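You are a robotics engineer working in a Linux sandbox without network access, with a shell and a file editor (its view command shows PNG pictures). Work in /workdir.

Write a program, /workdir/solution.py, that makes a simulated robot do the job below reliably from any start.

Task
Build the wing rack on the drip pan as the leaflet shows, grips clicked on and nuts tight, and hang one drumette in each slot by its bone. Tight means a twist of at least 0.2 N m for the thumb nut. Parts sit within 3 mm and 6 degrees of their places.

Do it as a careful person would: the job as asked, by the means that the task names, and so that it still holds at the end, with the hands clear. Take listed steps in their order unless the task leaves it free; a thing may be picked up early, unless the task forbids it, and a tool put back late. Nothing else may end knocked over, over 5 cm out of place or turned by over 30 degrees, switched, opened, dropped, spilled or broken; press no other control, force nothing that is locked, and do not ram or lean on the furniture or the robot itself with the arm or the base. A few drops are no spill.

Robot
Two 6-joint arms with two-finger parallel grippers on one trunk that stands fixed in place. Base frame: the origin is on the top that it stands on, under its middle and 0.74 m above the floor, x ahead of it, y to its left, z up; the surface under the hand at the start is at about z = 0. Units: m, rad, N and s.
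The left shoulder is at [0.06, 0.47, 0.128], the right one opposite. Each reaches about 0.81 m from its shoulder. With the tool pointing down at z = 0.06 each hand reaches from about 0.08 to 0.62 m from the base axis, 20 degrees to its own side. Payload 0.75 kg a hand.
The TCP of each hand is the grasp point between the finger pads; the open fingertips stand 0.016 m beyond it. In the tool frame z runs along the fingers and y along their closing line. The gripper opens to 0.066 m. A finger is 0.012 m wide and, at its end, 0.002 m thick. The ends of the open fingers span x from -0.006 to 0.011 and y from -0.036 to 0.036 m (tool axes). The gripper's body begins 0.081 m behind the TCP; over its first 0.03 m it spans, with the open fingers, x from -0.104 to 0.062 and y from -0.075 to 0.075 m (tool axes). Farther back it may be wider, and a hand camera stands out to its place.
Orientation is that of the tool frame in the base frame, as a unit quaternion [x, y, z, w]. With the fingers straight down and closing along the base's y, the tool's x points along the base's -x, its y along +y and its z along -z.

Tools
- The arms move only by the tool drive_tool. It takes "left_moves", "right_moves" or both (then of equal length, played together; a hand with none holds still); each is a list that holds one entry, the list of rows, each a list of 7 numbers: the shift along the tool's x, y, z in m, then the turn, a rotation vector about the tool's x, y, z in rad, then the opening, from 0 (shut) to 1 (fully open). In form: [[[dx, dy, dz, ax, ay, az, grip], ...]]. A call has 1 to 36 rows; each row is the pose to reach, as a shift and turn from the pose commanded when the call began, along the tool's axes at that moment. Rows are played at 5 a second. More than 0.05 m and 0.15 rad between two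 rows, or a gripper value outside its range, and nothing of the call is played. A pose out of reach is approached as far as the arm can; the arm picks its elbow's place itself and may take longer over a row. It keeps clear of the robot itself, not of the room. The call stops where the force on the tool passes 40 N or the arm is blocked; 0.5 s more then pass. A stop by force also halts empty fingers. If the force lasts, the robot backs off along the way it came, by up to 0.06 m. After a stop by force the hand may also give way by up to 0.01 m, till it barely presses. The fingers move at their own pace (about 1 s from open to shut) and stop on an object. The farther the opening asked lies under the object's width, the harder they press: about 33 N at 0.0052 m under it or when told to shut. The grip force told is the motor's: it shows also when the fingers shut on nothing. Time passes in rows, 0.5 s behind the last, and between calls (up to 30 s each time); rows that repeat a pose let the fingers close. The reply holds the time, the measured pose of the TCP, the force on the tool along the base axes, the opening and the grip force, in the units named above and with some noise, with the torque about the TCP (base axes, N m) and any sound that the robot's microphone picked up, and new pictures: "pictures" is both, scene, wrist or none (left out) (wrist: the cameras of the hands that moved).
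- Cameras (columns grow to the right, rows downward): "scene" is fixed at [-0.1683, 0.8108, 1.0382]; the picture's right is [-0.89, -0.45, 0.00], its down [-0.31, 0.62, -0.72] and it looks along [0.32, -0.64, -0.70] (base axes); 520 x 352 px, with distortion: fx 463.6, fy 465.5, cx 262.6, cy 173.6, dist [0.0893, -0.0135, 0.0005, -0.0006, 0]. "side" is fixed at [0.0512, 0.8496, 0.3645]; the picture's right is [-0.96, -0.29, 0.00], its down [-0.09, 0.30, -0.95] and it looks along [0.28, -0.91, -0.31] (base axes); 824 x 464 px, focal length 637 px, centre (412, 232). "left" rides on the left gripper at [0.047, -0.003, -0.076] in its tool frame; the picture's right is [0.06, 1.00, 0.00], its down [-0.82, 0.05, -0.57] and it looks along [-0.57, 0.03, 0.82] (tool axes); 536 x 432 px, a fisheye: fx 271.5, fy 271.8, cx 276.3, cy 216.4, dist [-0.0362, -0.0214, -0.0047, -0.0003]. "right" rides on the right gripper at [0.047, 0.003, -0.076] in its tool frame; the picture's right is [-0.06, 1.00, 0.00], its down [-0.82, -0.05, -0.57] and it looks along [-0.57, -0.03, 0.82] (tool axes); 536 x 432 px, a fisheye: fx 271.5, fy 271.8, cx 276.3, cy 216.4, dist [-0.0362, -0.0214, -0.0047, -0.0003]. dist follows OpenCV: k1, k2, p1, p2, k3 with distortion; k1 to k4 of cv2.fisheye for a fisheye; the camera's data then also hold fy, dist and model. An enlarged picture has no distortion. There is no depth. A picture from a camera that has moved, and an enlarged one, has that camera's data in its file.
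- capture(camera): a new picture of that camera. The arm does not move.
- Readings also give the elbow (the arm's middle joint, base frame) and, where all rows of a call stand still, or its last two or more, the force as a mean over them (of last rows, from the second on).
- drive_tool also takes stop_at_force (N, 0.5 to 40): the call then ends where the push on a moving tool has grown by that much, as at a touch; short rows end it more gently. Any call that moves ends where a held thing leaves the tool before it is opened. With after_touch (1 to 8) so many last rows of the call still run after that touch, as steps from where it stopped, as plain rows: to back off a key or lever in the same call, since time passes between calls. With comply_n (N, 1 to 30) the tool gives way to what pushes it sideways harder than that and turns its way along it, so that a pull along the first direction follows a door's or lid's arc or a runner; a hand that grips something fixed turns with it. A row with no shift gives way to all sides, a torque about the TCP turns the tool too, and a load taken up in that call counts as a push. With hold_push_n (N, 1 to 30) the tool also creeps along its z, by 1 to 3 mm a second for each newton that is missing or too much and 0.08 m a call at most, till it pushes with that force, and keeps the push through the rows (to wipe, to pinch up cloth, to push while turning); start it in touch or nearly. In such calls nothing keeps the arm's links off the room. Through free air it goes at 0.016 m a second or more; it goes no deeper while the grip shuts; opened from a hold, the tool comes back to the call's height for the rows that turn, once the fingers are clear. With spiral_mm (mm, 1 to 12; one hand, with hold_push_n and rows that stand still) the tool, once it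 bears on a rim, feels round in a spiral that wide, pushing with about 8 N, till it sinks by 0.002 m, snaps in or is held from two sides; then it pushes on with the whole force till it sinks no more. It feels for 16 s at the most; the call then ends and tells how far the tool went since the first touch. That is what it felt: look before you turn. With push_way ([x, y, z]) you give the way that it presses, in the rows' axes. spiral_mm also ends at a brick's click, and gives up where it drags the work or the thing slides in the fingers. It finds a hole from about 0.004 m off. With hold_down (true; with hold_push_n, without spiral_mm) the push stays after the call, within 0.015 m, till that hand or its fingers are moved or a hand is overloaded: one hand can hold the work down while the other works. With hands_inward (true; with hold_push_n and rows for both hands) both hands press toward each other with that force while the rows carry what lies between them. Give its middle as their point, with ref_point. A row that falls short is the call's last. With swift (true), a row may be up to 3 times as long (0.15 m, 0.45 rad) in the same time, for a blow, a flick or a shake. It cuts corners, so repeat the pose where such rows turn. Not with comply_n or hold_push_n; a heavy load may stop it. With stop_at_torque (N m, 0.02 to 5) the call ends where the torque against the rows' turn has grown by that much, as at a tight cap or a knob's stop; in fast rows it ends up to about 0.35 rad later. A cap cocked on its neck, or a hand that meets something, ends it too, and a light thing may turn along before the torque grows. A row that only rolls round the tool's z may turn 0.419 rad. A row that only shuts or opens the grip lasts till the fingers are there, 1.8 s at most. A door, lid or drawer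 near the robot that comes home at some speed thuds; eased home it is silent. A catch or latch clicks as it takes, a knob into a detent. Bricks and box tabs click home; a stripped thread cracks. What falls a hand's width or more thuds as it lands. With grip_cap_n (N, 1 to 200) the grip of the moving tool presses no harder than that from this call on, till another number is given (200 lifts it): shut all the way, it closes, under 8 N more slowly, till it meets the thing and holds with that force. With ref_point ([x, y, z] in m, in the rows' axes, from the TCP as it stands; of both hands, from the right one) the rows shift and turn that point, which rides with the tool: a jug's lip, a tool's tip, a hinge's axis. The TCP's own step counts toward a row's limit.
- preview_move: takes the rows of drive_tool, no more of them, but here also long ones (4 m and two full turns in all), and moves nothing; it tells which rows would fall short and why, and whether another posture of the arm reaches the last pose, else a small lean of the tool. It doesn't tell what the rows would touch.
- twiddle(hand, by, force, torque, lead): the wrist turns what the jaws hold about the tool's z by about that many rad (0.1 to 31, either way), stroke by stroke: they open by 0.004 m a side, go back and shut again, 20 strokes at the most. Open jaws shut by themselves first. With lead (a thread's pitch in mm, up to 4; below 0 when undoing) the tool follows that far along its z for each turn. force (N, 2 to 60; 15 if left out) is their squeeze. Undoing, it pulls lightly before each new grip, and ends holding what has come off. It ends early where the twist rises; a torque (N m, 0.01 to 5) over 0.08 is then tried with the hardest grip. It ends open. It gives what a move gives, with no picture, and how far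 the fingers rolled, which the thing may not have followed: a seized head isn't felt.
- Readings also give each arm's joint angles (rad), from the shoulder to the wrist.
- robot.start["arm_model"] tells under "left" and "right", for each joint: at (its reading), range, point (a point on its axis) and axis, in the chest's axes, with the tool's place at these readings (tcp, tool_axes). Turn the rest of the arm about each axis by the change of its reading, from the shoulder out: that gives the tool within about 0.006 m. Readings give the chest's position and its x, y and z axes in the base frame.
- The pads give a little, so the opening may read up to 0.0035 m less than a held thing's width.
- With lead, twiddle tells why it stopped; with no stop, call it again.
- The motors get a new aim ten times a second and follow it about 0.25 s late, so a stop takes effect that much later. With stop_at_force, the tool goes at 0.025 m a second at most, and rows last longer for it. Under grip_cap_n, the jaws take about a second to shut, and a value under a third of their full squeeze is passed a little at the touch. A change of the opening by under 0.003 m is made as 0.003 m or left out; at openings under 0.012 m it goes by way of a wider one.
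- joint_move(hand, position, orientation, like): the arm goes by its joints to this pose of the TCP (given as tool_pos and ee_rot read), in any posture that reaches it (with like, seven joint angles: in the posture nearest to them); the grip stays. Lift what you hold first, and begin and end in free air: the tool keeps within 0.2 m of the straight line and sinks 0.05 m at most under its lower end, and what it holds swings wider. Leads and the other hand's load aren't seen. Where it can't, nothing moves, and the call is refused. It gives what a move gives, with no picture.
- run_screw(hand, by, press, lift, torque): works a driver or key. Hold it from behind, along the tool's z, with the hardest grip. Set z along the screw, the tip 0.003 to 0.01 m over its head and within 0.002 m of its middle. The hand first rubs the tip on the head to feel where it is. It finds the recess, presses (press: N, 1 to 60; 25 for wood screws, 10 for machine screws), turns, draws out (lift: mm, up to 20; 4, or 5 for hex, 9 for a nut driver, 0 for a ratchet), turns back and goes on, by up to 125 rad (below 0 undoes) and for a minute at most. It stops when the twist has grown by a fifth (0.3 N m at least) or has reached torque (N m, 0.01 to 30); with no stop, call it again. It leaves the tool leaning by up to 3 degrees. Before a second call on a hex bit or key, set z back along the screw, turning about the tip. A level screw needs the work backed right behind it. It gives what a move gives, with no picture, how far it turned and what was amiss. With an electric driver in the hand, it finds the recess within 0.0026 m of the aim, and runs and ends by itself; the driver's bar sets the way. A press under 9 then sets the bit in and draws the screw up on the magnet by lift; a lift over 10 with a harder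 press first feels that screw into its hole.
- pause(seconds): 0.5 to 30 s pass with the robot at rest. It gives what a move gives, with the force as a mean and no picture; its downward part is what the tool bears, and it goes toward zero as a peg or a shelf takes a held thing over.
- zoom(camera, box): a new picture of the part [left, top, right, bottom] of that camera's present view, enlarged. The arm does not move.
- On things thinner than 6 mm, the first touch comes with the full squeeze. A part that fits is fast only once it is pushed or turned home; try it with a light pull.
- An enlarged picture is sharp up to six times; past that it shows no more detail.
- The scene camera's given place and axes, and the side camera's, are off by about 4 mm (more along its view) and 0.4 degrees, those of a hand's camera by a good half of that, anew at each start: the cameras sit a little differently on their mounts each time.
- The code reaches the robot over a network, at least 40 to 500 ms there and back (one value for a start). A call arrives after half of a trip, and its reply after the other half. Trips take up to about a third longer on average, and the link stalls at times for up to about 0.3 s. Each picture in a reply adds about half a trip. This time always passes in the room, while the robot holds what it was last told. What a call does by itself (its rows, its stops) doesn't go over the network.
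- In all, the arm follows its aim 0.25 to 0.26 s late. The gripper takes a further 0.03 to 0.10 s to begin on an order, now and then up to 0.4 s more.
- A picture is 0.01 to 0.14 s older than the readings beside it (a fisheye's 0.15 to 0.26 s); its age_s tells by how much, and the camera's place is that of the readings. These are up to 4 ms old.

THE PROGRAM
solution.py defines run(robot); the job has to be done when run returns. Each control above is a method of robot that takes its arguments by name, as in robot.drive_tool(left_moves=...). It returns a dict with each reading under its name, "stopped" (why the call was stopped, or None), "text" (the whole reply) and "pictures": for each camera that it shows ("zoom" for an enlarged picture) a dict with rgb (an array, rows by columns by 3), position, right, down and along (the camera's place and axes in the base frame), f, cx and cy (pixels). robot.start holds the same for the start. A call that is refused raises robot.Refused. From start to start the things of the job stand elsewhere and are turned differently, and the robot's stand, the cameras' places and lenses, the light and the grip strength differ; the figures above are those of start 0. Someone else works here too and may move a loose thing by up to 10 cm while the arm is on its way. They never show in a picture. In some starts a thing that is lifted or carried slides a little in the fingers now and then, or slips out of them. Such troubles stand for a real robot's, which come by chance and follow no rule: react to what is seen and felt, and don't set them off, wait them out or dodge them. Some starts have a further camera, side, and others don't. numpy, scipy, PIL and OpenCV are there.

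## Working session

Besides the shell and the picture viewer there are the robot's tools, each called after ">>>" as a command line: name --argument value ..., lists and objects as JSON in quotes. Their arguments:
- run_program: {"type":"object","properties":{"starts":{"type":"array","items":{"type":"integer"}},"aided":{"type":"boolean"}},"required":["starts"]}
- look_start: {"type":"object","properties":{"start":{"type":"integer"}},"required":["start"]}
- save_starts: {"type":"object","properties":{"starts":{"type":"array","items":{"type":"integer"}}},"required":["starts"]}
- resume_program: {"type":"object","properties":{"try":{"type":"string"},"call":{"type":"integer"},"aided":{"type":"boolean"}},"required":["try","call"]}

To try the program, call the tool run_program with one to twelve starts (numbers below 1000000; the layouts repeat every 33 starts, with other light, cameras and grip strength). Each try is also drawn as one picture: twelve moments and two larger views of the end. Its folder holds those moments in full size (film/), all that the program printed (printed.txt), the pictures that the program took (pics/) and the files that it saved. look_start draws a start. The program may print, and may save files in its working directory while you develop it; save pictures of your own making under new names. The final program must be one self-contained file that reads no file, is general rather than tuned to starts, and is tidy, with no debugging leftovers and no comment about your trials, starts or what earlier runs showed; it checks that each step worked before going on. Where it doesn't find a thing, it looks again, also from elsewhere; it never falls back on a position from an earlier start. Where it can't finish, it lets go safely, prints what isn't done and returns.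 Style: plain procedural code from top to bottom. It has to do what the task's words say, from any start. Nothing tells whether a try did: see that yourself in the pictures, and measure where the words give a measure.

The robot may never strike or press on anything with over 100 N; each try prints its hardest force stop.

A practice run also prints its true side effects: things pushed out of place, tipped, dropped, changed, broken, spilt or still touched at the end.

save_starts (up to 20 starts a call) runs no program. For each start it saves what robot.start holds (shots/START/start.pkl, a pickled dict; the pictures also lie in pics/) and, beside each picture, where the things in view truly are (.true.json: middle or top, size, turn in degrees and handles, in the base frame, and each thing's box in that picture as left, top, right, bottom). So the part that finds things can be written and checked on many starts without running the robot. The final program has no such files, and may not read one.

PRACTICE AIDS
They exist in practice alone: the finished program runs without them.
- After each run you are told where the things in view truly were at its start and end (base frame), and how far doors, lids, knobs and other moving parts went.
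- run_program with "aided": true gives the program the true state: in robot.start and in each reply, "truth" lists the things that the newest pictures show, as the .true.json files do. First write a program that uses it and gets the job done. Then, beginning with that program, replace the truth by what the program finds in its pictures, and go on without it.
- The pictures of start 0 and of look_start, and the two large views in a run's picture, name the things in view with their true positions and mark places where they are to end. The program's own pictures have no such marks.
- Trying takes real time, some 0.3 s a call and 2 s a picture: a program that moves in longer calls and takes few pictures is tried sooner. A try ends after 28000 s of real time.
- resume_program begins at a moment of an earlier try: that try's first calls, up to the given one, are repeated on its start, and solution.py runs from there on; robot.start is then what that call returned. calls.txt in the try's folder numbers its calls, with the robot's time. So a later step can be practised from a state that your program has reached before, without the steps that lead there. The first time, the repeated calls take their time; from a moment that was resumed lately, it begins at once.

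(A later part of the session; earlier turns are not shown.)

```bash
cd /workdir; cat src/50_find.py
```

```text
# ---------------------------------------------------------------- finding things

CELL = 2.5 * MM
TABLE = np.stack(np.meshgrid(np.arange(-0.1, 0.72, CELL), np.arange(-0.7, 0.7, CELL), 0.0, indexing="ij"), -1)[:, :, 0]


def open_pixels(view, height=0.0):
    """Which pixels show what lies at this height, rather than the robot, the rack, the leaflet or the lens's rim."""
    level, known = 0.022 if height < 0.08 else RACK_TOP * MM + 0.005, view.setdefault("open", {})
    if level not in known:
        rows, columns = view["image"].shape[:2]
        pixels = np.stack(np.meshgrid(np.arange(2, columns, 4), np.arange(2, rows, 4)), -1)
        pos, rot = eye(view)
        rays = to_rays(view["lens"], pixels.reshape(-1, 2)) @ rot.T
        ends = pos + rays * ((pos[2] - level) / np.maximum(-rays[:, [2]], 0.1))
        solids = [solid for solid in blockers(view) if solid[0] is None or solid[0]["name"] == "leaflet" or solid[0]["seat"]]
        free = ~hidden(ends, pos, solids).reshape(pixels.shape[:2]) & in_picture(view, pixels)
        known[level] = cv2.resize(cv2.erode(free.astype(np.uint8) * 255, np.ones((3, 3))), (columns, rows))
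    return known[level]


def shows(view, pixels, height):
    return (sample(open_pixels(view, height), pixels) > 127) & in_picture(view, pixels)


def colours(view):
    """Lightness, redness and blueness of every pixel, as logarithms."""
    logs = np.log(view["image"] + 8)
    return np.dstack([logs[..., 1], logs[..., 0] - logs[..., 1], logs[..., 2] - logs[..., 1]])


def learn_table_colour(view):
    usable = colours(view)[(open_pixels(view) > 127) & (view["image"].max(2) < 250)]
    ARM[view["hand"]]["table"].append(np.median(usable[usable[:, 0] > np.percentile(usable[:, 0], 65)], axis=0))


def tint_of(name, view):
    """How much each pixel looks like this kind, by its colour relative to the bare table."""
    relative = colours(view) - np.median(ARM[view["hand"]]["table"], axis=0)
    return TINTS[name](*np.moveaxis(relative, 2, 0)).astype(np.float32)


TINTS = dict(
    pan=lambda light, red, blue: ramp(light, -0.2, -0.5) * ramp(blue - red, -0.05, 0.1),
    grip=lambda light, red, blue: ramp(red, 0.45, 0.7) * ramp(red + blue, 0.25, 0.5),
    nut=lambda light, red, blue: ramp(light, -0.7, -1.1) * ramp(red - blue, 0.45, 0.25),
    drumette=lambda light, red, blue: ramp(red, 0.2, 0.35) * ramp(red + blue, -0.25, -0.1) * ramp(red + blue, 0.5, 0.3))
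BLOTS = dict(pan=(10, 154, 84, 24), grip=(14, 32, 9, 8), nut=(14, 11, 11, 8), drumette=(27, 14, 14, 12))


def sight_weights(view, height):
    """How well the view shows each cell of the table's grid at this height, and at which pixel."""
    points, camera = TABLE + height * UP, eye(view)
    pixels = project(view, points, camera)
    way = camera[0] - points
    distance = np.linalg.norm(way, axis=2)
    weight = (way[..., 2] / distance).clip(0) ** 4 / np.maximum(distance / 0.3, 0.7)
    return (weight * shows(view, pixels, height)).astype(np.float32), pixels


def peaks(score, kinds, count, apart):
    """The best cells of a score map, as (score, position, which kind of pattern scored there)."""
    score, found = score.copy(), []
    for _ in range(count):
        at = np.unravel_index(score.argmax(), score.shape)
        found.append((score[at], TABLE[at], kinds[at]))
        score[np.linalg.norm(TABLE - TABLE[at], axis=2) < apart] = -1
    return found


def blot_scores(name, views, yaws, level=0.0):
    """For each cell, how well a blot of this thing's colour and size fits there, and at which of the yaws."""
    height, length, width, border = np.array(BLOTS[name]) * MM
    total, weights = 0, 0.03
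    for view in views:
        weight, pixels = sight_weights(view, level + height)
        total, weights = total + weight * (2 * sample(tint_of(name, view), pixels) - 1), weights + weight
    half = int((np.hypot(length, width) + border) / CELL) + 1
    grid, scores = np.stack(np.mgrid[-half:half + 1, -half:half + 1], -1) * CELL, []
    for yaw in yaws:
        outside = (np.abs(grid @ spin(yaw)[:2, :2]) - (length, width)).max(2)
        core, rim = outside < 0, (outside > CELL) & (outside < CELL + border)
        pattern = 0.6 * core / core.sum() - 0.4 * rim / rim.sum()
        scores.append(cv2.filter2D(total / weights, -1, pattern.astype(np.float32), borderType=cv2.BORDER_CONSTANT))
    return np.max(scores, 0), np.argmax(scores, 0)


def slopes_at(view, pixels):
    """How fast the logarithm of each colour changes to the right and downward at these pixels."""
    if "slopes" not in view:
        logs = cv2.GaussianBlur(np.log(view["image"] + 12), (0, 0), 0.8)
        view["slopes"] = [cv2.Sobel(logs, -1, dx, 1 - dx, scale=1000).astype(np.int16) for dx in (1, 0)]
    return [sample(slope, pixels) / np.float32(8000) for slope in view["slopes"]]


def outline_scores(shape, views, poses, allowed, used=4):
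    """For each allowed cell, how well this shape's edges show if it is there, and at which of the poses."""
    block, sights = 14, [sight_weights(view, poses[0][0][2] + 0.02)[0] for view in views]
    best, best_pose = np.full(allowed.shape, -1.0), np.zeros(allowed.shape, int)
    for i, j in np.unique(np.argwhere(allowed) // block, axis=0) * block:
        cells = np.s_[i:i + block, j:j + block]
        ranking = np.argsort([-sight[cells].mean() for sight in sights])
        for number, (shift, rot) in enumerate(poses):
            places = TABLE[cells].reshape(-1, 3) + shift
            probe = dict(shape=shape, value=(places.mean(0), rot), hand=None)
            total, count = 0, 20
            for view in (views[k] for k in ranking[:used]):
                own, _, normals, cues = expected_edges(view, probe, solids_of(probe, probe["value"], shape))
                if len(own):
                    pick = np.linspace(0, len(own) - 1, min(len(own), 70)).astype(int)
                    pixels = project(view, places[:, None] + own[pick] @ rot.T)
                    seen = shows(view, pixels, shift[2])
                    (dx, dy), (nx, ny) = slopes_at(view, pixels), normals[pick].T[..., None]
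                    across, along = dx * nx + dy * ny, np.abs(dx * ny - dy * nx).mean(2)
                    across = np.where(cues[pick].any(1), (across * cues[pick]).sum(2), np.abs(across).mean(2)).clip(0)
                    total, count = total + (seen * (across - along) / (across + along + 0.03)).sum(1), count + seen.sum(1)
            score = (total / count + np.zeros(len(places))).reshape(best[cells].shape)
            best_pose[cells] = np.where(score > best[cells], number, best_pose[cells])
            best[cells] = np.maximum(score, best[cells])
    return best, best_pose


def area(x, y):
    return (TABLE[..., 0] > x[0]) & (TABLE[..., 0] < x[1]) & (TABLE[..., 1] > y[0]) & (TABLE[..., 1] < y[1])


def around(point, radius):
    return np.linalg.norm(TABLE - flat(point), axis=2) < radius


EVERYWHERE = area((-0.07, 0.69), (-0.68, 0.68))
# half sizes of the patch round each kind in which no other thing's middle can stand
FOOTPRINTS = dict(pan=(160, 92), grip=(36, 14), cup=(26, 26), post=(20, 20), plate=(150, 52), nut=(18, 18),
                  drumette=(26, 26), leaflet=(112, 220))
# per kind: the height it stands at, how unsure that, its lean and yaw are, its yaws, its least score and share of edges
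STANDING = dict(pan=(0, 0.2, 0.1, 4, range(-40, 41, 4), 0.2, 0.4), leaflet=(-3, 1, 0.3, 0.5, [0], 0.25, 0.4),
                grip=(5, 4, 4, 6, range(0, 180, 10), 0.55, 0.33), cup=(0, 0.5, 0.2, 0, [0], 0.25, 0.33),
                post=(8, 1, 0.7, 5, [0], 0.15, 0.36), plate=(20, 1.5, 0.3, 2, range(-12, 13, 4), 0.25, 0.4),
                nut=(5, 4, 3, 0, [0], 0.4, 0.4), drumette=(5, 1.5, 1.5, 10, [0], 0.2, 0.3))
# per kind: the levels in mm on which it may come to rest when it has fallen
LEVELS = dict(nut=(4, RACK_TOP), post=(4, 18), plate=(4, 20, RACK_TOP + 8))
FALLEN = spread(5, 5, 10, 9)


def postures(name, yaw):
    """The orientations in which a kind may come to rest."""
    if name == "grip":
        return [spin(yaw) @ turn([roll * DEG, 0, 0]) for roll in (0, 90, -90, 30, -30, 60, -60, 180)]
    if name == "plate":
        return [spin(angle * DEG) for angle in range(0, 180, 4)]
    level, tilts, step = dict(nut=((0, 180), (40, 65, 90), 45), cup=((0, 180), (18, 90), 45),
                              post=((0,), (90,), 8), drumette=((0,), (97,), 20))[name]
    return ([tilted(0, tilt * DEG) for tilt in level]
            + [tilted(toward * DEG, tilt * DEG) for tilt in tilts for toward in range(0, 360, step)])


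def unclaimed(thing):
    """The cells where this thing may be, given where the others are."""
    free = EVERYWHERE.copy()
    for (pos, _), shape in FIXTURES[:3]:
        free &= np.linalg.norm(TABLE - pos, axis=2) > shape["bulk"][:, 0].max() + 0.008
    for one in THINGS:
        if one is not thing and one["value"] is not None and not one["hand"] and not one["seat"]:
            if one["name"] != "pan" or thing["name"] in ("cup", "nut") and not thing["plan"]:
                middle = spot_on(one, 0.1) if one["name"] == "leaflet" else middle_of(one)
                free &= (np.abs((TABLE - middle) @ spin(heading(one)))[..., :2] > np.array(FOOTPRINTS[one["name"]]) * MM).any(2)
    return free


def best_views(views, point, count):
    def worth(view):
        camera = eye(view)
        pixels = project(view, point + 0.025 * np.array([[1, 0, 0], [-1, 0, 0], [0, 1, 0], [0, -1, 0], [0, 0, 1]]), camera)
        return shows(view, pixels[None], point[2]).mean() ** 2 * unit(camera[0] - point)[2] / norm(camera[0] - point)
    return [view for view in sorted(views, key=worth, reverse=True)[:count] if worth(view) > 0]


def prospects(name, views, allowed, count, level=None):
    """The points that look most like this kind, as (score, point, guesses): upright, or lying anyhow on this level."""
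    height, z, lean, turned, yaws, least_score, _ = STANDING[name]
    shape, yaws, upright = SHAPES[name], np.array(yaws) * DEG, level is None
    base = (height if upright else level) * MM * UP
    sigma = spread(25 if name == "pan" else 5, z, turned, lean) if upright else FALLEN
    if name in BLOTS:
        patterns = [[spin(yaw)] if upright else postures(name, yaw) for yaw in yaws]
        scores, best = blot_scores(name, views, yaws, 0 if upright else base[2] - 4 * MM)
    else:
        patterns = [[rot] for rot in (map(spin, yaws) if upright else postures(name, 0))]
        scores, best = outline_scores(shape, views, [resting(shape, rot, base) for rot, in patterns], allowed, 4 if upright else 1)
    return [(score, point + base, [(resting(shape, rot, point + base), sigma) for rot in patterns[number]])
            for score, point, number in peaks(np.where(allowed, scores, -1), best, count, 0.026) if score > least_score]


def tried_out(thing, views, point, guesses):
    """The match of that guess for a thing near this point which shows best. The thing stays unknown."""
    views, results = best_views(views, point + 0.02 * UP, 3), []
    for guess in guesses:
        set_thing(thing, *guess)
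        results.append(match(views, [thing])[0])
    thing["value"] = None
    return max(results, key=lambda result: (result["share"] - 0.2) * result["count"])


def spot(things, views, region):
    """Find things of one kind that stand upright in these views. Returns those that were not found."""
    name, missing = things[0]["name"], list(things)
    for thing in things:
        thing.update(value=None, hand=None, inspected=name not in ("grip", "cup", "nut"))
    places = prospects(name, views, region & unclaimed(things[0]), len(things) + 3)
    if name not in BLOTS:
        places.sort(key=lambda place: -place[0] - tried_out(things[0], views, *place[1:])["share"])
    for _, point, guesses in places:
        if missing and unclaimed(missing[0])[tuple(((point - TABLE[0, 0])[:2] / CELL).round().astype(int))]:
            if fit_best(best_views(views, point + 0.02 * UP, 3), missing[:1], guesses, need=STANDING[name][-1]):
                missing.pop(0)
            else:
                missing[0]["value"] = None
    return missing


def has_room(thing, pose):
    """Whether a thing at this pose would be outside all other things."""
    middle = pose[0] + pose[1] @ thing["shape"]["middle"]
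    others = [(pose_of(one), one["shape"]) for one in THINGS if one is not thing and one["value"] is not None]
    return middle[2] > 0 and all(gap_to(((middle - pos) @ rot)[None], shape) > 0 for (pos, rot), shape in others + FIXTURES)


def sightings(thing, views, region):
    """The poses, upright or fallen, in which these views may show a thing; the likeliest first."""
    name, found = thing["name"], []
    thing.update(value=None, hand=None, shape=SHAPES[name], inspected=False)
    for level in LEVELS.get(name, (4,)):
        allowed = region & (unclaimed(thing) if level < RACK_TOP else around(named("pan")[0]["value"][0], 0.16))
        for score, point, guesses in prospects(name, views, allowed, 3 if name in BLOTS else 8, level):
            result = tried_out(thing, views, point, guesses)
            if result["share"] > (0.2 if name in BLOTS else 0.3) and has_room(thing, result["pose"]):
                found.append((score * (result["share"] - 0.2) * result["count"], result["pose"]))
                note("sighting", name, score, result["share"], result["count"], result["pose"][0] * 1000, "lean", turn_onto(UP, result["pose"][1][:, 2]) / DEG)
    return [pose for _, pose in sorted(found, key=lambda one: -one[0])]


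def looks_right(view, thing):
    """Whether a thing's colour shows where it is believed to be."""
    if thing["name"] not in ("grip", "nut"):
        return True
    height, length, width, _ = np.array(BLOTS[thing["name"]]) * MM
    points = np.array([spot_on(thing, x * length, y * width, height) for x in (-0.7, -0.35, 0.35, 0.7) for y in (-0.5, 0, 0.5)])
    pixels, solids = project(view, points), [solid for solid in blockers(view) if solid[0] is not thing]
    seen = in_picture(view, pixels) & ~hidden(points, eye(view)[0], solids)
    return seen.sum() < 3 or sample(tint_of(thing["name"], view), pixels[None])[0, seen].mean() > 0.4


def outline_of(thing, low=-1.0, high=1.0):
    pos, rot = pose_of(thing)
    points = thing["shape"]["bulk"]
    return points[(points[:, 2] > low) & (points[:, 2] < high)] @ rot.T + pos


def look_from(hand, point, yaw, distance=0.3, pitch=0.0, off=10 * DEG):
    """A picture of this point, from farther away if the hand would come near something."""
    things = surroundings(hand)
    for extra in np.arange(0, 0.2, 0.02):
        pose = within_reach(hand, viewpoint(hand, np.array(point, float), yaw, distance + extra, pitch, off))
        if clearance(pose, FULL_OPENING, things, enough=0.05) > 0.04:
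            break
    travel(hand, pose)
    return wide_view(hand)


def face_anew(thing, earlier):
    """Bring a free hand's camera to see a thing well, from another side than in the earlier views. Tells which, if any."""
    middle, points = middle_of(thing), outline_of(thing)[::3]
    ways = [(view["hand"], unit(flat(eye(view)[0] - middle))) for view in earlier]
    solids = [solid for one in THINGS if one is not thing and one["value"] is not None
              for solid in solids_of(one, pose_of(one), one["shape"])]
    options = []
    for hand, yaw, pitch, far in product(HANDS, ALL_ROUND, (-5, 10, 25), (0, 0.04, 0.1)):
        pose = viewpoint(hand, middle, yaw * DEG, 0.125 + thing["shape"]["size"] + far, pitch * DEG, 20 * DEG)
        camera = compose(pose, ARM[hand]["mount"]["value"])[0]
        alike = sum(6 * max(unit(flat(camera - middle)) @ way, 0) ** 2 + (hand != used) for used, way in ways)
        if not held_by(hand):
            cost = posture_cost(hand, pose, FULL_OPENING) + alike + 20 * far + 0.5 * (pitch < 0)
            options.append(dict(cost=cost, hand=hand, pose=pose, camera=camera))
    best = cheapest(options, lambda option: 8 * hidden(points, option["camera"], solids).mean() + 20 * ramp(
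        clearance(option["pose"], FULL_OPENING, surroundings(option["hand"], alone=True)), 0.025, 0.01), 20)
    if best:
        park(other(best["hand"]))
        ARM[best["hand"]]["grip"] = 1.0
        travel(best["hand"], best["pose"])
    return best and best["hand"]


def guesses_for(thing):
    """The ways in which a thing may rest where it was last seen, upright first."""
    name, shape, pose = thing["name"], thing["shape"], thing["value"]
    _, z, lean, turned = STANDING[name][:4]
    point = flat(middle_of(thing)) + max(lowest_of(pose, shape), 0.002) * UP
    upright = resting(shape, spin(heading(thing)), point)
    if name == "post":
        flipped = compose(pose, (SHOULDER * MM * UP, tilted(0, np.pi)))
        others = [compose(one, (shift * MM * UP, np.eye(3))) for one in (pose, flipped) for shift in range(-45, 46, 15)]
    else:
        others = [resting(shape, rot, point) for rot in postures(name, heading(thing))]
    return [(upright, spread(4, z, turned, 0.3))] + [(one, FALLEN) for one in [pose] + others]


def straighten(thing):
    """A round thing's own yaw means nothing: choose it so that its y axis is level."""
    pos, rot = thing["value"]
    if thing["name"] in ("cup", "nut", "drumette") and tilt_of(rot) > 3 * DEG:
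        thing.update(value=(pos, tilted(bearing(rot[:, 2]), tilt_of(rot))), shape=SHAPES[thing["name"]])


def inspect(thing):
    """See from two sides how a thing stands or lies. Tells whether it is there."""
    views = []
    for _ in range(2):
        hand = face_anew(thing, views)
        if not hand:
            return False
        views.append(close_view(hand, outline_of(thing), 30))
    seen = fit_best(views, [thing], guesses_for(thing), sure=1 if thing["name"] in ("grip", "post") else 0.55)
    thing["inspected"] = seen and has_room(thing, thing["value"])
    straighten(thing)
    note("inspected", thing["name"], thing["inspected"], thing["value"][0] * 1000, "lean", turn_onto(UP, thing["value"][1][:, 2]) / DEG, "low", lowest_of(thing["value"], thing["shape"]) * 1000)
    return thing["inspected"]


def calibrate(hand):
    """Learn this arm's joint offsets from views of the pan from several sides. Returns the views."""
    pan, toward, views, good = named("pan")[0], -90 * DEG * side_of(hand), [], 0
    for yaw, pitch, distance, along, across in CALIBRATION_VIEWS * 2:
        centre = pan["value"][0] if pan["value"] else [0.33, 0, 0] + flat(RANDOM.uniform(-0.04, 0.04, 2)) * len(views[:1])
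        views.append(look_from(hand, centre + [along, across * side_of(hand), 0], yaw * toward, distance, pitch * DEG))
        learn_table_colour(views[-1])
        if pan["value"] is not None and fit(views[-1:], [pan], 0.3) or not spot([pan], views[-1:], area((0.1, 0.6), (-0.3, 0.3))):
            good += 1
        if good == len(CALIBRATION_VIEWS):
            return views
    raise Trouble("the pan is not to be seen")


CALIBRATION_VIEWS = [(0.5, 0, 0.33, -0.03, 0.03), (0.9, 15, 0.26, -0.04, 0.03), (1.7, 0, 0.24, 0.0, 0.05),
                     (1.2, 25, 0.2, 0.08, 0.02), (0.0, 15, 0.24, 0.0, 0.05), (-0.6, -10, 0.24, -0.08, 0.05),
                     (0.6, -15, 0.2, -0.1, 0.04), (0.2, 20, 0.27, 0.03, 0.03)]
SURVEY_VIEWS = [(0.47, 0.24, 0, 15), (0.33, 0.25, 0, 0), (0.18, 0.22, 0, 0), (0.03, 0.2, 0, 0), (0.3, 0.38, -90, 0), (0.42, 0.42, 0, 0)]


def survey():
    """Calibrate both arms and find what is to be seen from above."""
    views, pan = [], named("pan")[0]
    for hand in HANDS:
        park(hand)
    for hand in ("right", "left"):
        views += calibrate(hand)
        for x, y, yaw, pitch in SURVEY_VIEWS:
            views.append(look_from(hand, (x, y * side_of(hand), 0), yaw * side_of(hand) * DEG, 0.32, pitch * DEG))
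            fit(views[-1:], [pan])
        park(hand)
    x, y, _ = pan["value"][0]
    for name, region in (("leaflet", area((x + 0.14, x + 0.34), (y - 0.12, y + 0.12))), ("grip", EVERYWHERE), ("drumette", EVERYWHERE),
                         ("plate", area((0.15, 0.5), (y + 0.12, y + 0.32))), ("post", area((0.15, 0.62), (y - 0.33, y - 0.1))),
                         ("nut", EVERYWHERE), ("cup", EVERYWHERE)):
        for view in views:
            view.pop("open", None)
        missing = spot(named(name), views, region)
        for thing in missing if name in ("grip", "nut") else ():
            for pose in sightings(thing, views, region)[:1]:
                set_thing(thing, pose, FALLEN)
        note(name, "missing", len(missing), [(t["value"][0] * 1000, round(heading(t) / DEG)) for t in named(name) if t["value"] is not None])
    for thing in THINGS:
        if thing["value"] is None and thing["name"] in ("plate", "post"):
            find_again(thing)
        thing["home"] = thing["value"]
    near, far = sorted((post["value"][0] for post in named("post")), key=lambda pos: pos[0])
    FIXTURES.append((((near + far) / 2, spin(bearing(far - near))), SHAPES["board"]))
    FIXTURES.append((named("plate")[0]["value"], SHAPES["rest"]))
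    for side in (1, -1):
        points = np.array([flat(one["value"][0]) for one in named("drumette") if one["value"] and one["value"][0][1] * side > 0])
        if len(points) == 6 and np.linalg.norm(points - points.mean(0), axis=1).max() < 0.085:
            along = np.linalg.svd(points - points.mean(0))[2][0]
            FIXTURES.append(((points.mean(0), spin(bearing(along))), SHAPES["tray"]))
    return True


def views_round(centre):
    """Pictures from above of the table round this point, one after the other."""
    hand = min(HANDS, key=lambda hand: norm(centre - shoulder(hand)) + (held_by(hand) is not None))
    park(other(hand))
    ARM[hand]["grip"] = 1.0
    yaw = bearing(centre - shoulder(hand))
    for ahead, swing in ((0.03, 0), (-0.06, 0), (0, 1.3), (0, -1.3)):
        yield look_from(hand, centre + spin(yaw) @ [ahead, 0, 0], yaw + swing, 0.28, 10 * DEG)


def views_all_over():
    for hand in HANDS:
        park(other(hand))
        for x, y, yaw, pitch in SURVEY_VIEWS + [(0.38, 0.03, -60, 15), (0.15, 0.03, -60, 0)]:
            point = [x, y * side_of(hand), 0] + flat(RANDOM.uniform(-0.03, 0.03, 2))
            yield look_from(hand, point, yaw * side_of(hand) * DEG, 0.32, pitch * DEG)


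def views_under_rack():
    for hand, x in product(HANDS, (-70, 70)):
        park(other(hand))
        yield look_from(hand, seat_pose(seat(x, 0, 20))[0], -90 * DEG * side_of(hand), 0.27, 30 * DEG, 22 * DEG)


def searches(centre):
    """Ever wider searches for what was last over this point, as (views, region)."""
    views = []
    for view in views_round(centre) if centre is not None else ():
        views.append(view)
        if len(views) % 2 == 0:
            yield views, around(centre, 0.08 + 0.03 * len(views))
    if seated("plate"):
        yield list(views_under_rack()), around(named("pan")[0]["value"][0], 0.17)
    yield list(views_all_over()), EVERYWHERE


def find_again(thing):
    """Search for a thing, and make sure of it from close by."""
    last, wrong = thing["value"], []
    for views, region in searches(last and flat(middle_of(thing))):
        for pose in sightings(thing, views, region)[:3]:
            set_thing(thing, pose, FALLEN)
            if all(norm(pose[0] - point) > 0.005 for point in wrong) and inspect(thing):
                thing["lost"] = False
                return
            wrong.append(pose[0])
    thing["value"] = last
    raise Trouble(f"a {thing['name']} is not to be seen")
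```

```bash
cd /workdir; cat src/60_handle.py
```

```text
# ---------------------------------------------------------------- choosing a grasp

def hold(height, inset, width, openings, yaws, pitches=range(-30, 41, 10), best=0, ahead=3, offsets=(0,), rolls=(0,), cost=0.0):
    """Ways to take a kind, as tool poses in its frame: this height on it lies so far behind the fingertips (mm, degrees)."""
    grasps = []
    for yaw, pitch, roll, offset, wide in product(yaws, pitches, rolls, offsets, openings):
        rot = turn([roll * DEG, 0, 0]) @ pointing_down(yaw * DEG, pitch * DEG)
        pos = (np.array([offset, 0, height]) - rot @ [ahead, 0, 16 - inset]) * MM
        grasps.append(dict(pose=(pos, rot), width=width * MM, opening=wide * MM, release=openings[-1] * MM,
                           cost=cost + 0.2 * (pitch < 0) + abs(pitch - best) / 50 + abs(offset) / 20 + (openings[0] - wide) / 8))
    return grasps


ENDS, SIDES, ANY_PITCH = (0, 180), (0, 90, 180, 270), range(-180, 180, 10)
# the grasps with which each kind is fitted
GRASPS = dict(grip=hold(11, 6.5, 18, (34, 25), ENDS, range(-30, 31, 10)),
              cup=hold(21, 9, 45, (62, 54), ALL_ROUND),
              post=hold(72, 15, 16, (34,), SIDES, best=10),
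              plate=hold(13, 7, 6, (24,), ENDS, (0, 10, 20)),
              nut=hold(11.5, 7, 26.2, (42, 35), ALL_ROUND, (0,), ahead=0.5),
              drumette=hold(75.7, 10.5, 18, (38, 29), ALL_ROUND, best=10),
              pan=hold(9, 3, 56.2, (66,), ALL_ROUND, (0, 10, 20)))
# the grasps with which a thing that lies badly is set on a better spot
SPARE_GRASPS = dict(grip=hold(11, 6.5, 18, (34, 25), ENDS, offsets=(0, -20, 20))
                    + hold(14.5, 4, 18, (34, 25), ENDS, offsets=(0, -20, 20), cost=1)
                    + hold(14.5, 4, 18, (34, 25), ENDS, offsets=(0, -20, 20), rolls=(18, -18), cost=4)
                    + hold(9, 1, 18, (32, 24), ENDS, offsets=(0, -20, 20), rolls=(90, -90)),
                    cup=hold(18, 7, 45, (62, 54), ALL_ROUND, ANY_PITCH),
                    post=[grasp for height in (90, 72, 45, 20) for grasp in hold(height, 4, 16, (34, 25), SIDES, ANY_PITCH)],
                    plate=[],
                    nut=hold(11.5, 6, 26.2, (42, 35), ALL_ROUND, ANY_PITCH) + hold(13.5, 3, 26.2, (42, 35), ALL_ROUND, cost=1)
                    + hold(8.5, 3, 26.2, (42,), ALL_ROUND, range(120, 241, 10)),
                    drumette=hold(75.7, 4.5, 18, (38, 29), ALL_ROUND, ANY_PITCH))
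# the yaws at which each kind looks the same
SYMMETRY = dict(grip=ENDS, cup=ALL_ROUND, post=SIDES, plate=ENDS, nut=ALL_ROUND, drumette=ALL_ROUND)
# the leans (about x and y, in degrees) from which a kind falls back on its foot
RIGHTING = dict(grip=((40, 0), (-40, 0)), cup=((0, 15), (0, 30)), nut=((0, 10), (0, 20)))


def plan_move(thing, start, goals, grasps, lift, suits=None):
    """The hand, grasp and goal that take a thing from start most easily, or None. Goals are (pose, cost)."""
    ignore = [one for one in THINGS if one is thing or one["seat"] and thing["name"] == "pan"]
    things, known, options = {hand: surroundings(hand, ignore, alone=True) for hand in HANDS}, {}, []

    def cost_of(hand, pose, width, crowding=False):
        key = hand, width, crowding, (np.r_[pose[0] * 10, pose[1].ravel()].round(3) + 0.0).tobytes()
        if key not in known:
            known[key] = crowding_cost(pose, width, things[hand], lift) if crowding else posture_cost(hand, pose, width, lift)
        return known[key]

    for hand, grasp in product(HANDS, grasps):
        first = compose(start, grasp["pose"])
        if first[1][2, 2] < -0.4 and abs(first[1][2, 1]) < 0.5:
            tried = sum(plan["hand"] == hand and norm(plan["grasp"]["pose"][1] - grasp["pose"][1]) < 0.4 for plan in thing["tried"])
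            cost = grasp["cost"] + cost_of(hand, first, grasp["opening"]) + 2 * tried
            for goal, extra in goals if cost < np.inf else ():
                last = compose(goal, grasp["pose"])
                if suits is None or suits(last):
                    options.append(dict(cost=cost + extra + cost_of(hand, last, grasp["release"]), thing=thing, hand=hand,
                                        grasp=grasp, goal=goal, goals=goals, place=None, first=first, last=last))
    return cheapest(options, lambda plan: cost_of(plan["hand"], plan["first"], plan["grasp"]["opening"], True)
                    + cost_of(plan["hand"], plan["last"], plan["grasp"]["release"], True))


def free_spots(thing, lying=False):
    """Level points well apart, on the rack or the bare table, with room for a thing and the fingers round it."""
    if thing["name"] == "plate":
        return [thing["home"][0]]
    others = [one for one in THINGS if one is not thing and one["value"] is not None and not one["hand"]]
    depots = [seat_pose(place)[0] for place in DEPOTS[bool(seated("plate"))].get(thing["name"], ())]
    spots = [depot for depot in depots if all(one["seat"] or norm(one["value"][0] - depot) > 0.05 for one in others)]
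    points = TABLE[::6, ::6][area((0.08, 0.46), (-0.42, 0.42))[::6, ::6]]
    placed = [(one["value"], PAN_BULK if one["name"] == "pan" else one["shape"]) for one in others]
    room = np.min([((points + 0.005 * UP) @ planes[:, :3].T + planes[:, 3]).max(1)
                   for pose, shape in placed + FIXTURES for _, planes, _, _ in solids_of(None, pose, shape)], axis=0)
    sizes = np.abs(thing["shape"]["bulk"] - thing["shape"]["middle"]).max(0)
    for k in np.argsort(-room):
        if room[k] > max(sizes[0] + 0.02, sizes[2] * lying) and all(norm(points[k] - spot) > 0.08 for spot in spots):
            spots.append(points[k])
    return spots


def resting_goals(thing, spots):
    """The (pose, cost) in which a thing may be let go on these (point, cost) so that it comes to stand upright."""
    leans = [(0, 0), *(RIGHTING.get(thing["name"], ()) if tilt_of(pose_of(thing)[1]) > 40 * DEG else ())]
    yaws = heading(thing) + np.array(ENDS if thing["name"] == "plate" else ALL_ROUND) * DEG
    return [(resting(thing["shape"], spin(yaw) @ turn(np.array([*lean, 0]) * DEG), point), cost + norm(lean) / 15)
            for (point, cost), yaw, lean in product(spots, yaws, leans)]


def lying_goals(thing):
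    """The (pose, cost) in which a thing may be laid on its side: best with its top toward an arm, to be stood up next."""
    goals, lying = [], thing["value"][1] if tilt_of(thing["value"][1]) < 135 * DEG else tilted(0, 90 * DEG)
    for point, yaw in product(free_spots(thing, lying=True), ALL_ROUND):
        rot = spin(yaw * DEG) @ lying
        arm = min((shoulder(hand) - point for hand in HANDS), key=norm)
        goals.append((resting(thing["shape"], rot, point), 3 - 3 * rot[:, 2] @ unit(flat(arm)) + 20 * abs(norm(arm) - 0.42)))
    return goals


# ---------------------------------------------------------------- taking things up and setting them down

IN_HAND = np.array([0.8 * MM, 0.5 * MM, 0.8 * MM, 0.7 * DEG, 1.0 * DEG, 0.7 * DEG])
SLIPPED = np.array([4 * MM, 0.5 * MM, 4 * MM, 1 * DEG, 8 * DEG, 1.5 * DEG])


def refit(views, things, guesses, need=None):
    """As fit_best; a drumette first gets the oval shape that suits these views best."""
    def share(shape):
        thing["shape"] = shape
        return match(views, [thing])[0]["share"]

    thing = things[0]
    if thing["name"] == "drumette":
        set_thing(thing, *guesses[0], thing["hand"])
        thing["shape"] = max(OVAL_DRUMETTES, key=share)
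    return fit_best(views, things, guesses, need_of(thing) + 0.12, need)


def guesses_in_hand(thing):
    """A held thing is where it was, or it has slid or pivoted between the pads."""
    pos, rot = thing["value"]
    pivots = [turn([0, angle * DEG, 0]) for angle in (15, -15, 30, -30)]
    down = unit(-tool_pose(thing["hand"])[1][2] * [1, 0, 1])
    shifts = [slide * MM * down for slide in range(7, 44 if thing["name"] == "post" else 15, 7)] + [(7 * MM, 0, 0), (-7 * MM, 0, 0)]
    poses = [(pos, rot)] + [(pos + shift, rot) for shift in shifts] + [(PAD + pivot @ (pos - PAD), pivot @ rot) for pivot in pivots]
    return [((pos, rot), IN_HAND)] + [(pose, SLIPPED) for pose in poses]


def top_of(thing):
    return outline_of(thing)[:, 2].max()


def hover(hand, thing, grasp):
    """Go to where the open fingers stand well over a thing."""
    park(other(hand))
    ARM[hand]["grip"] = max(grasp["opening"] / FULL_OPENING, 0.8)
    pose = compose(pose_of(thing), grasp["pose"])
    travel(hand, backed_off(pose, top_of(thing) - pose[0][2] + 0.05))


def examine(hand, thing):
    """See from close by exactly how a thing stands."""
    pose, (_, z, _, turned) = thing["value"], STANDING[thing["name"]][:4]
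    views = [wide_view(hand) if thing["name"] in ("plate", "pan") else close_view(hand, outline_of(thing), 22)]
    if thing["name"] == "pan":
        carry_along(3)
        seen = fit(views, [thing], 0.3)
        carry_along()
    else:
        seen = refit(views, [thing], [(pose, spread(4, min(z, 1.2), max(turned, 3), lean)) for lean in (0.4, 2.5)])
    if not seen or norm(thing["value"][0] - pose[0]) > 0.015 or not looks_right(views[0], thing):
        raise lose(thing)


def seize(hand, thing, grasp):
    """Come down on a thing and shut the fingers on it."""
    pose = compose(pose_of(thing), grasp["pose"])
    ARM[hand]["grip"] = grasp["opening"] / FULL_OPENING
    move(hand, backed_off(pose, min(top_of(thing) - pose[0][2] + 0.02, 0.03)))
    settle(hand, 1.5 * MM)
    move(hand, pose, 0.005)
    miss = settle(hand, 0.9 * MM, 1.5 * MM)
    pos, rot = compose(inverse(tool_pose(hand)), pose_of(thing))
    if norm(miss) < 0.006:
        set_grip(hand, 0, grip_cap_n=200)
    note("take", thing["name"], "miss", miss * 1000, "width", opening(hand) * 1000, "force", LINK["reading"][hand + "_gripper_force"], "moved", (tool_pose(hand)[0] - pose[0]) * 1000)
    if not grasp["width"] - 0.005 < opening(hand) < grasp["width"] + 0.003:
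        set_grip(hand, grasp["opening"])
        move(hand, backed_off(pose, top_of(thing) - pose[0][2] + 0.04))
        raise Trouble(f"the fingers missed the {thing['name']}") if thing["seat"] else lose(thing)
    centred, square_on = inverse(grasp["pose"])
    pitched = turn(turn_vector(rot @ square_on.T) * [0, 1, 0])
    set_thing(thing, ([pos[0], centred[1], pos[2]], pitched @ square_on), IN_HAND, hand)
    thing["width"] = opening(hand)


def take(plan):
    hand, thing = plan["hand"], plan["thing"]
    thing["plan"] = plan
    thing["tried"].append(plan)
    hover(hand, thing, plan["grasp"])
    examine(hand, thing)
    seize(hand, thing, plan["grasp"])


def tool_for(thing, goal):
    return compose(goal, inverse(thing["value"]))


def let_go(hand):
    """Open a little and draw the hand clear. A thing that has entered its place counts as seated, till it is looked at."""
    thing = held_by(hand)
    thing["seat"] = thing["plan"]["place"] if engaged(thing) else None
    set_thing(thing, pose_of(thing), spread(1.5, 1, 1.5, 1))
    press(hand, 0)
    set_grip(hand, thing["plan"]["grasp"]["release"])
    pos, rot = aim_of(hand)
    if abs(rot[2, 1]) > 0.6:
        move(hand, (pos - 0.03 * unit(flat(rot[:, 2])), rot), 0.006)
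    move(hand, backed_off(aim_of(hand), max(top_of(thing) - pos[2], 0) + 0.045))
    ARM[hand]["grip"] = 1.0


def put_away(hand, goals=()):
    """Set the held thing down at the easiest of these (pose, cost) or on any free spot; upright, if that can be done."""
    thing = held_by(hand)
    width, things, spots = thing["plan"]["grasp"]["release"], surroundings(hand, alone=True), free_spots(thing)
    goals = [*goals, *resting_goals(thing, [(spot, 6) for spot in spots])]
    for look in (True, False):
        poses = [(tool_for(thing, goal), cost) for goal, cost in goals]
        for spot, yaw in product(spots, ALL_ROUND):
            pos, rot = tool_for(thing, resting(thing["shape"], pointing_down(yaw * DEG) @ thing["value"][1], spot))
            poses.append((raised((pos, rot), max(0.02 - pos[2], 0)), 20))
        best = cheapest([dict(pose=pose, cost=cost + posture_cost(hand, pose, width, 0.02)) for pose, cost in poses],
                        lambda option: crowding_cost(option["pose"], width, things, 0.02), np.inf)
        if not best:
            raise Trouble(f"there is no room to set the {thing['name']} down")
        note("put away", thing["name"], best["cost"], best["pose"][0] * 1000, "tool", best["pose"][1][:, 2] * 10)
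        travel(hand, raised(best["pose"], 0.02))
        if look:
            refit([close_view(hand, outline_of(thing), 40)], [thing], guesses_in_hand(thing), 0.3)
    move(hand, raised(best["pose"], 0.004), 0.008)
    settle(hand, 1.5 * MM, 2 * MM)
    rise(hand, -0.004, 0.003)
    press(hand, 2)
    note("   low", lowest_of(pose_of(thing), thing["shape"]) * 1000, LINK["reading"][hand + "_ft_force"])
    let_go(hand)
    thing["inspected"] = tilt_of(thing["value"][1]) < 5 * DEG


# ---------------------------------------------------------------- places on the pan

# how far a fitted part may stand from its drawn place
SEAT_PLAY = dict(grip=spread(0.7, 0.5, 1, 1), cup=spread(0.7, 0.5, 0, 0.2), post=spread(0.25, 0.6, 0.7, 0.5),
                 plate=spread(1, 0.7, 0.4, 0.3), nut=spread(1, 1, 0, 0.5), drumette=spread(2, 1.5, 0, 3))
# how high over its place each kind enters it
DEPTH = dict(grip=(RIB_TOP - TAB_TOP) * MM, cup=(RING_TOP - PAN_FLOOR) * MM, post=(SOCKET_TOP - PAN_FLOOR) * MM,
             plate=(STUD_TOP - SHOULDER) * MM, nut=(STUD_TOP - SHOULDER - PLATE_TOP) * MM, drumette=18 * MM)


def seat(x=0.0, y=0.0, z=0.0):
    """A place on the pan, in mm."""
    return np.array([x, y, z]) * MM, np.eye(3)


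# where things may be set down between two grasps, before the plate is on and after
PAN_DEPOTS = [seat(x, y, PAN_FLOOR) for x in (-75, 75) for y in (-42, 42)]
DEPOTS = dict(grip=PAN_DEPOTS, cup=PAN_DEPOTS), dict(nut=[seat(x, 0, RACK_TOP) for x in (-92, 92)])


def seat_pose(place):
    return compose(named("pan")[0]["value"], place)


def seated(name):
    return [thing for thing in named(name) if thing["seat"]]


def occupant(name, place):
    return next((thing for thing in seated(name) if norm(thing["seat"][0] - place[0]) < MM), None)


def carry_along(shift=0.0):
    """Allow for a shift of the pan by so many mm, and put the fitted parts where that leaves them."""
    pan, cov = named("pan")[0], BELIEF["cov"]
    loosen(pan, spread(shift, 0.02 * shift, shift / 3, 0.01 * shift))
    for thing in THINGS:
        if thing["seat"] and not thing["hand"]:
            thing["value"] = seat_pose(thing["seat"])
            lever = twists_of(pan["value"][0] - thing["value"][0], np.eye(3))
            cov[thing["index"], :] = lever @ cov[pan["index"], :]
            cov[:, thing["index"]] = cov[:, pan["index"]] @ lever.T
            loosen(thing, SEAT_PLAY[thing["name"]])


def bearers(name, place):
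    """The parts that this kind rests on, or that show best where those are."""
    if name == "nut":
        return [post for post in seated("post") if norm(flat(post["seat"][0] - place[0])) < 0.01] + seated("plate")
    return seated("plate") if name == "drumette" else (seated("post") if name == "plate" else []) + named("pan")


def target(name, place):
    """The pose of a place, as the parts that bear it truly stand."""
    parts = bearers(name, place)
    base = parts[-1]
    pos, rot = compose(base["value"], compose(inverse(base["seat"]), place) if base["seat"] else place)
    tips = sorted((spot_on(post, z=STUD_TOP * MM) for post in parts[:-1]), key=lambda tip: tip[0])
    if len(tips) == 2:
        rot = spin(bearing(tips[1] - tips[0]) - heading(base)) @ rot
    return (flat(np.mean(tips, axis=0)) + pos * UP if tips else pos), rot


def off_target(thing, place):
    """How far a thing is from a place, along the pan's axes."""
    return (pose_of(thing)[0] - target(thing["name"], place)[0]) @ named("pan")[0]["value"][1]


def engaged(thing):
    """Whether a thing has entered the place that it is meant for."""
    if not thing["plan"]["place"]:
        return False
    off = off_target(thing, thing["plan"]["place"])
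    return thing["clicked"] or norm(off[:2]) < 0.015 and off[2] < DEPTH[thing["name"]] - 0.003


def find_pan():
    """Find the pan anew, and with it all that is fitted to it."""
    pan, views = named("pan")[0], []
    pose, pan["lost"] = (flat(pan["value"][0]), spin(heading(pan))), False
    for view in views_round(pose[0]):
        views.append(view)
        set_thing(pan, pose, spread(1))
        carry_along(10)
        if not fit(views[-2:], [pan] + seated("plate"), 0.33) and (len(views) < 3 or spot([pan], views, around(pose[0], 0.15))):
            set_thing(pan, pose, spread(10))
        else:
            return carry_along()
    raise Trouble("the pan is not to be seen")


def side_views(hand):
    """Both ends of the rack, seen from beside it."""
    views = []
    for x in (-90, 90):
        middle = seat_pose(seat(x, 0, 110))[0]
        views.append(look_from(hand, middle, bearing(middle - shoulder(hand)), 0.29, 35 * DEG, 20 * DEG))
        views += [close_view(hand, np.vstack([outline_of(post, low=0.07), spot_on(post, z=0.185)]), 25) for post in seated("post")]
    return views


def sight(thing, place, views, shift=4):
    """See exactly how the held thing and its place stand."""
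    parts = bearers(thing["name"], place)
    carry_along(shift)
    if not fit(views, parts[-1:], 0.3):
        raise lose(named("pan")[0])
    carry_along(0.5)
    if not refit(views, [thing, *parts], guesses_in_hand(thing), 0.28):
        raise Trouble(f"the {thing['name']} does not show between the fingers")


def take_aim(hand, thing, place, height):
    """Hold the thing at this height over a place, and look at both."""
    name = thing["name"]
    pos, rot = raised(tool_for(thing, target(name, place)), height)
    if name == "plate":
        travel(hand, (pos, rot))
        views = [wide_view(hand)] + side_views(other(hand))
    elif name == "drumette":
        travel(hand, (pos, rot))
        views = [wide_view(hand), close_view(hand, outline_of(thing), 40)]
    else:
        travel(hand, (pos - 0.015 * unit(flat(rot[:, 0])), rot))
        patch = seat_pose(place)[0] + DEPTH[name] * UP + 0.02 * np.array([[1, 1, 0], [1, -1, 0], [-1, 1, 0], [-1, -1, 0]])
        views = [wide_view(hand), close_view(hand, np.vstack([outline_of(thing, high=0.03), patch]))]
    sight(thing, place, views)
    if spare_reach(hand, tool_for(thing, target(name, place))) < -0.002:
        raise Trouble(f"the {name} cannot be brought to its place as it is held")


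def bring(hand, thing, place, height, step, rest=0):
    """Move the held thing straight to this height over a place. Tells how high over it the thing then is."""
    move(hand, raised(tool_for(thing, target(thing["name"], place)), height), step, rest)
    return off_target(thing, place)[2]


def dip(hand, thing, place):
    """Bring the held thing down on the mouth of its place. Tells whether it went in."""
    depth = DEPTH[thing["name"]]
    press(hand, 0)
    bring(hand, thing, place, depth + 0.005, 0.006)
    miss = settle(hand, 0.6 * MM, 2 * MM, thing["value"][0], 0.003 if thing["name"] == "plate" else 0.009)
    if bring(hand, thing, place, depth - 0.006, 0.003, rest=1) > depth - 0.003:
        note("   first", off_target(thing, place) * 1000)
        press(hand, 4)
    note("enter", thing["name"], "miss", miss * 1000, "off", off_target(thing, place) * 1000, "depth", depth * 1000, "turn", turn_vector(pose_of(thing)[1] @ target(thing["name"], place)[1].T) / DEG)
    return engaged(thing)


def astray(thing, place):
    """Whether the hand has been led so far aside that the thing cannot be in its place."""
    return norm(off_target(thing, place)[:2]) > 0.0045


def sink(hand, thing, place, stop):
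    """Lower the held thing step by step to the height stop, as long as it follows. Tells whether it did."""
    height, aim = off_target(thing, place)[2], np.inf
    while aim > stop:
        aim = max(height - 0.009, stop)
        height = bring(hand, thing, place, aim, 0.004)
        note("   sink", off_target(thing, place) * 1000)
        if height > aim + 0.006 or astray(thing, place):
            return False
    return True


def jiggle(hand):
    """Shake the hand gently, so that what it holds finds its way past an edge."""
    pos, rot = aim_of(hand)
    phases = np.linspace(0, 4 * np.pi, 25)
    follow(hand, [(pos + [2 * MM * np.sin(phase / 2), 0, 0], spin(2.5 * DEG * np.sin(phase)) @ rot) for phase in phases], rest=1)


def lower_into(hand, thing, place, force, stop=0.0, short=0.003):
    """Lower the held thing into its place, down to the height stop or at most short of it, and press it there."""
    depth = DEPTH[thing["name"]]
    for _ in range(3):
        take_aim(hand, thing, place, depth + (0.055 if thing["name"] == "plate" else 0.018))
        entered = any(dip(hand, thing, place) for _ in range(2))
        if entered and not sink(hand, thing, place, stop) and not astray(thing, place):
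            jiggle(hand)
            note("   jiggled", off_target(thing, place) * 1000)
            sink(hand, thing, place, stop)
        if entered and not astray(thing, place):
            press(hand, force)
            note("home", thing["name"], "off", off_target(thing, place) * 1000, LINK["reading"][hand + "_ft_force"])
            if thing["clicked"] or off_target(thing, place)[2] < stop + short:
                return
        press(hand, 0)
        bring(hand, thing, place, depth + 0.012, 0.005)
    raise Trouble(f"the {thing['name']} does not go into its place")


def look_at_place(thing):
    """Find a seated thing at its place, from over it and if need be from other sides."""
    name, hand, place = thing["name"], thing["plan"]["hand"], thing["seat"]
    support, turned, off = bearers(name, place)[-1:], STANDING[name][3] / 2, flat(thing["value"][0] - target(name, place)[0])
    carry_along()
    hover(hand, thing, thing["plan"]["grasp"])
    for swing in (0, 0.9, -0.9):
        middle = flat(middle_of(thing)) + top_of(thing) * UP
        views = [look_from(hand, middle, bearing(middle - shoulder(hand)) + swing, 0.19, 15 * DEG, 5 * DEG) if swing else wide_view(hand)]
        carry_along(8 if swing else 4)
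        if name != "plate":
            fit(views, support, 0.3)
            views.append(close_view(hand, outline_of(thing), 25))
        pose = target(name, place)
        guesses = [(pose, spread(3, 0.8 if name == "drumette" else 2, turned, 1.5)),
                   (raised(pose, DEPTH[name] / 3), spread(5, 5, turned, 4)), ((pose[0] + off, pose[1]), spread(5, 2, turned, 4))]
        if refit(views, [thing] + support * (name != "plate"), guesses, 0.3) and looks_right(views[0], thing):
            note("seated", name, off_target(thing, place) * 1000, "lean", turn_vector(thing["value"][1] @ pose[1].T) / DEG)
            return
    raise lose(thing)
```

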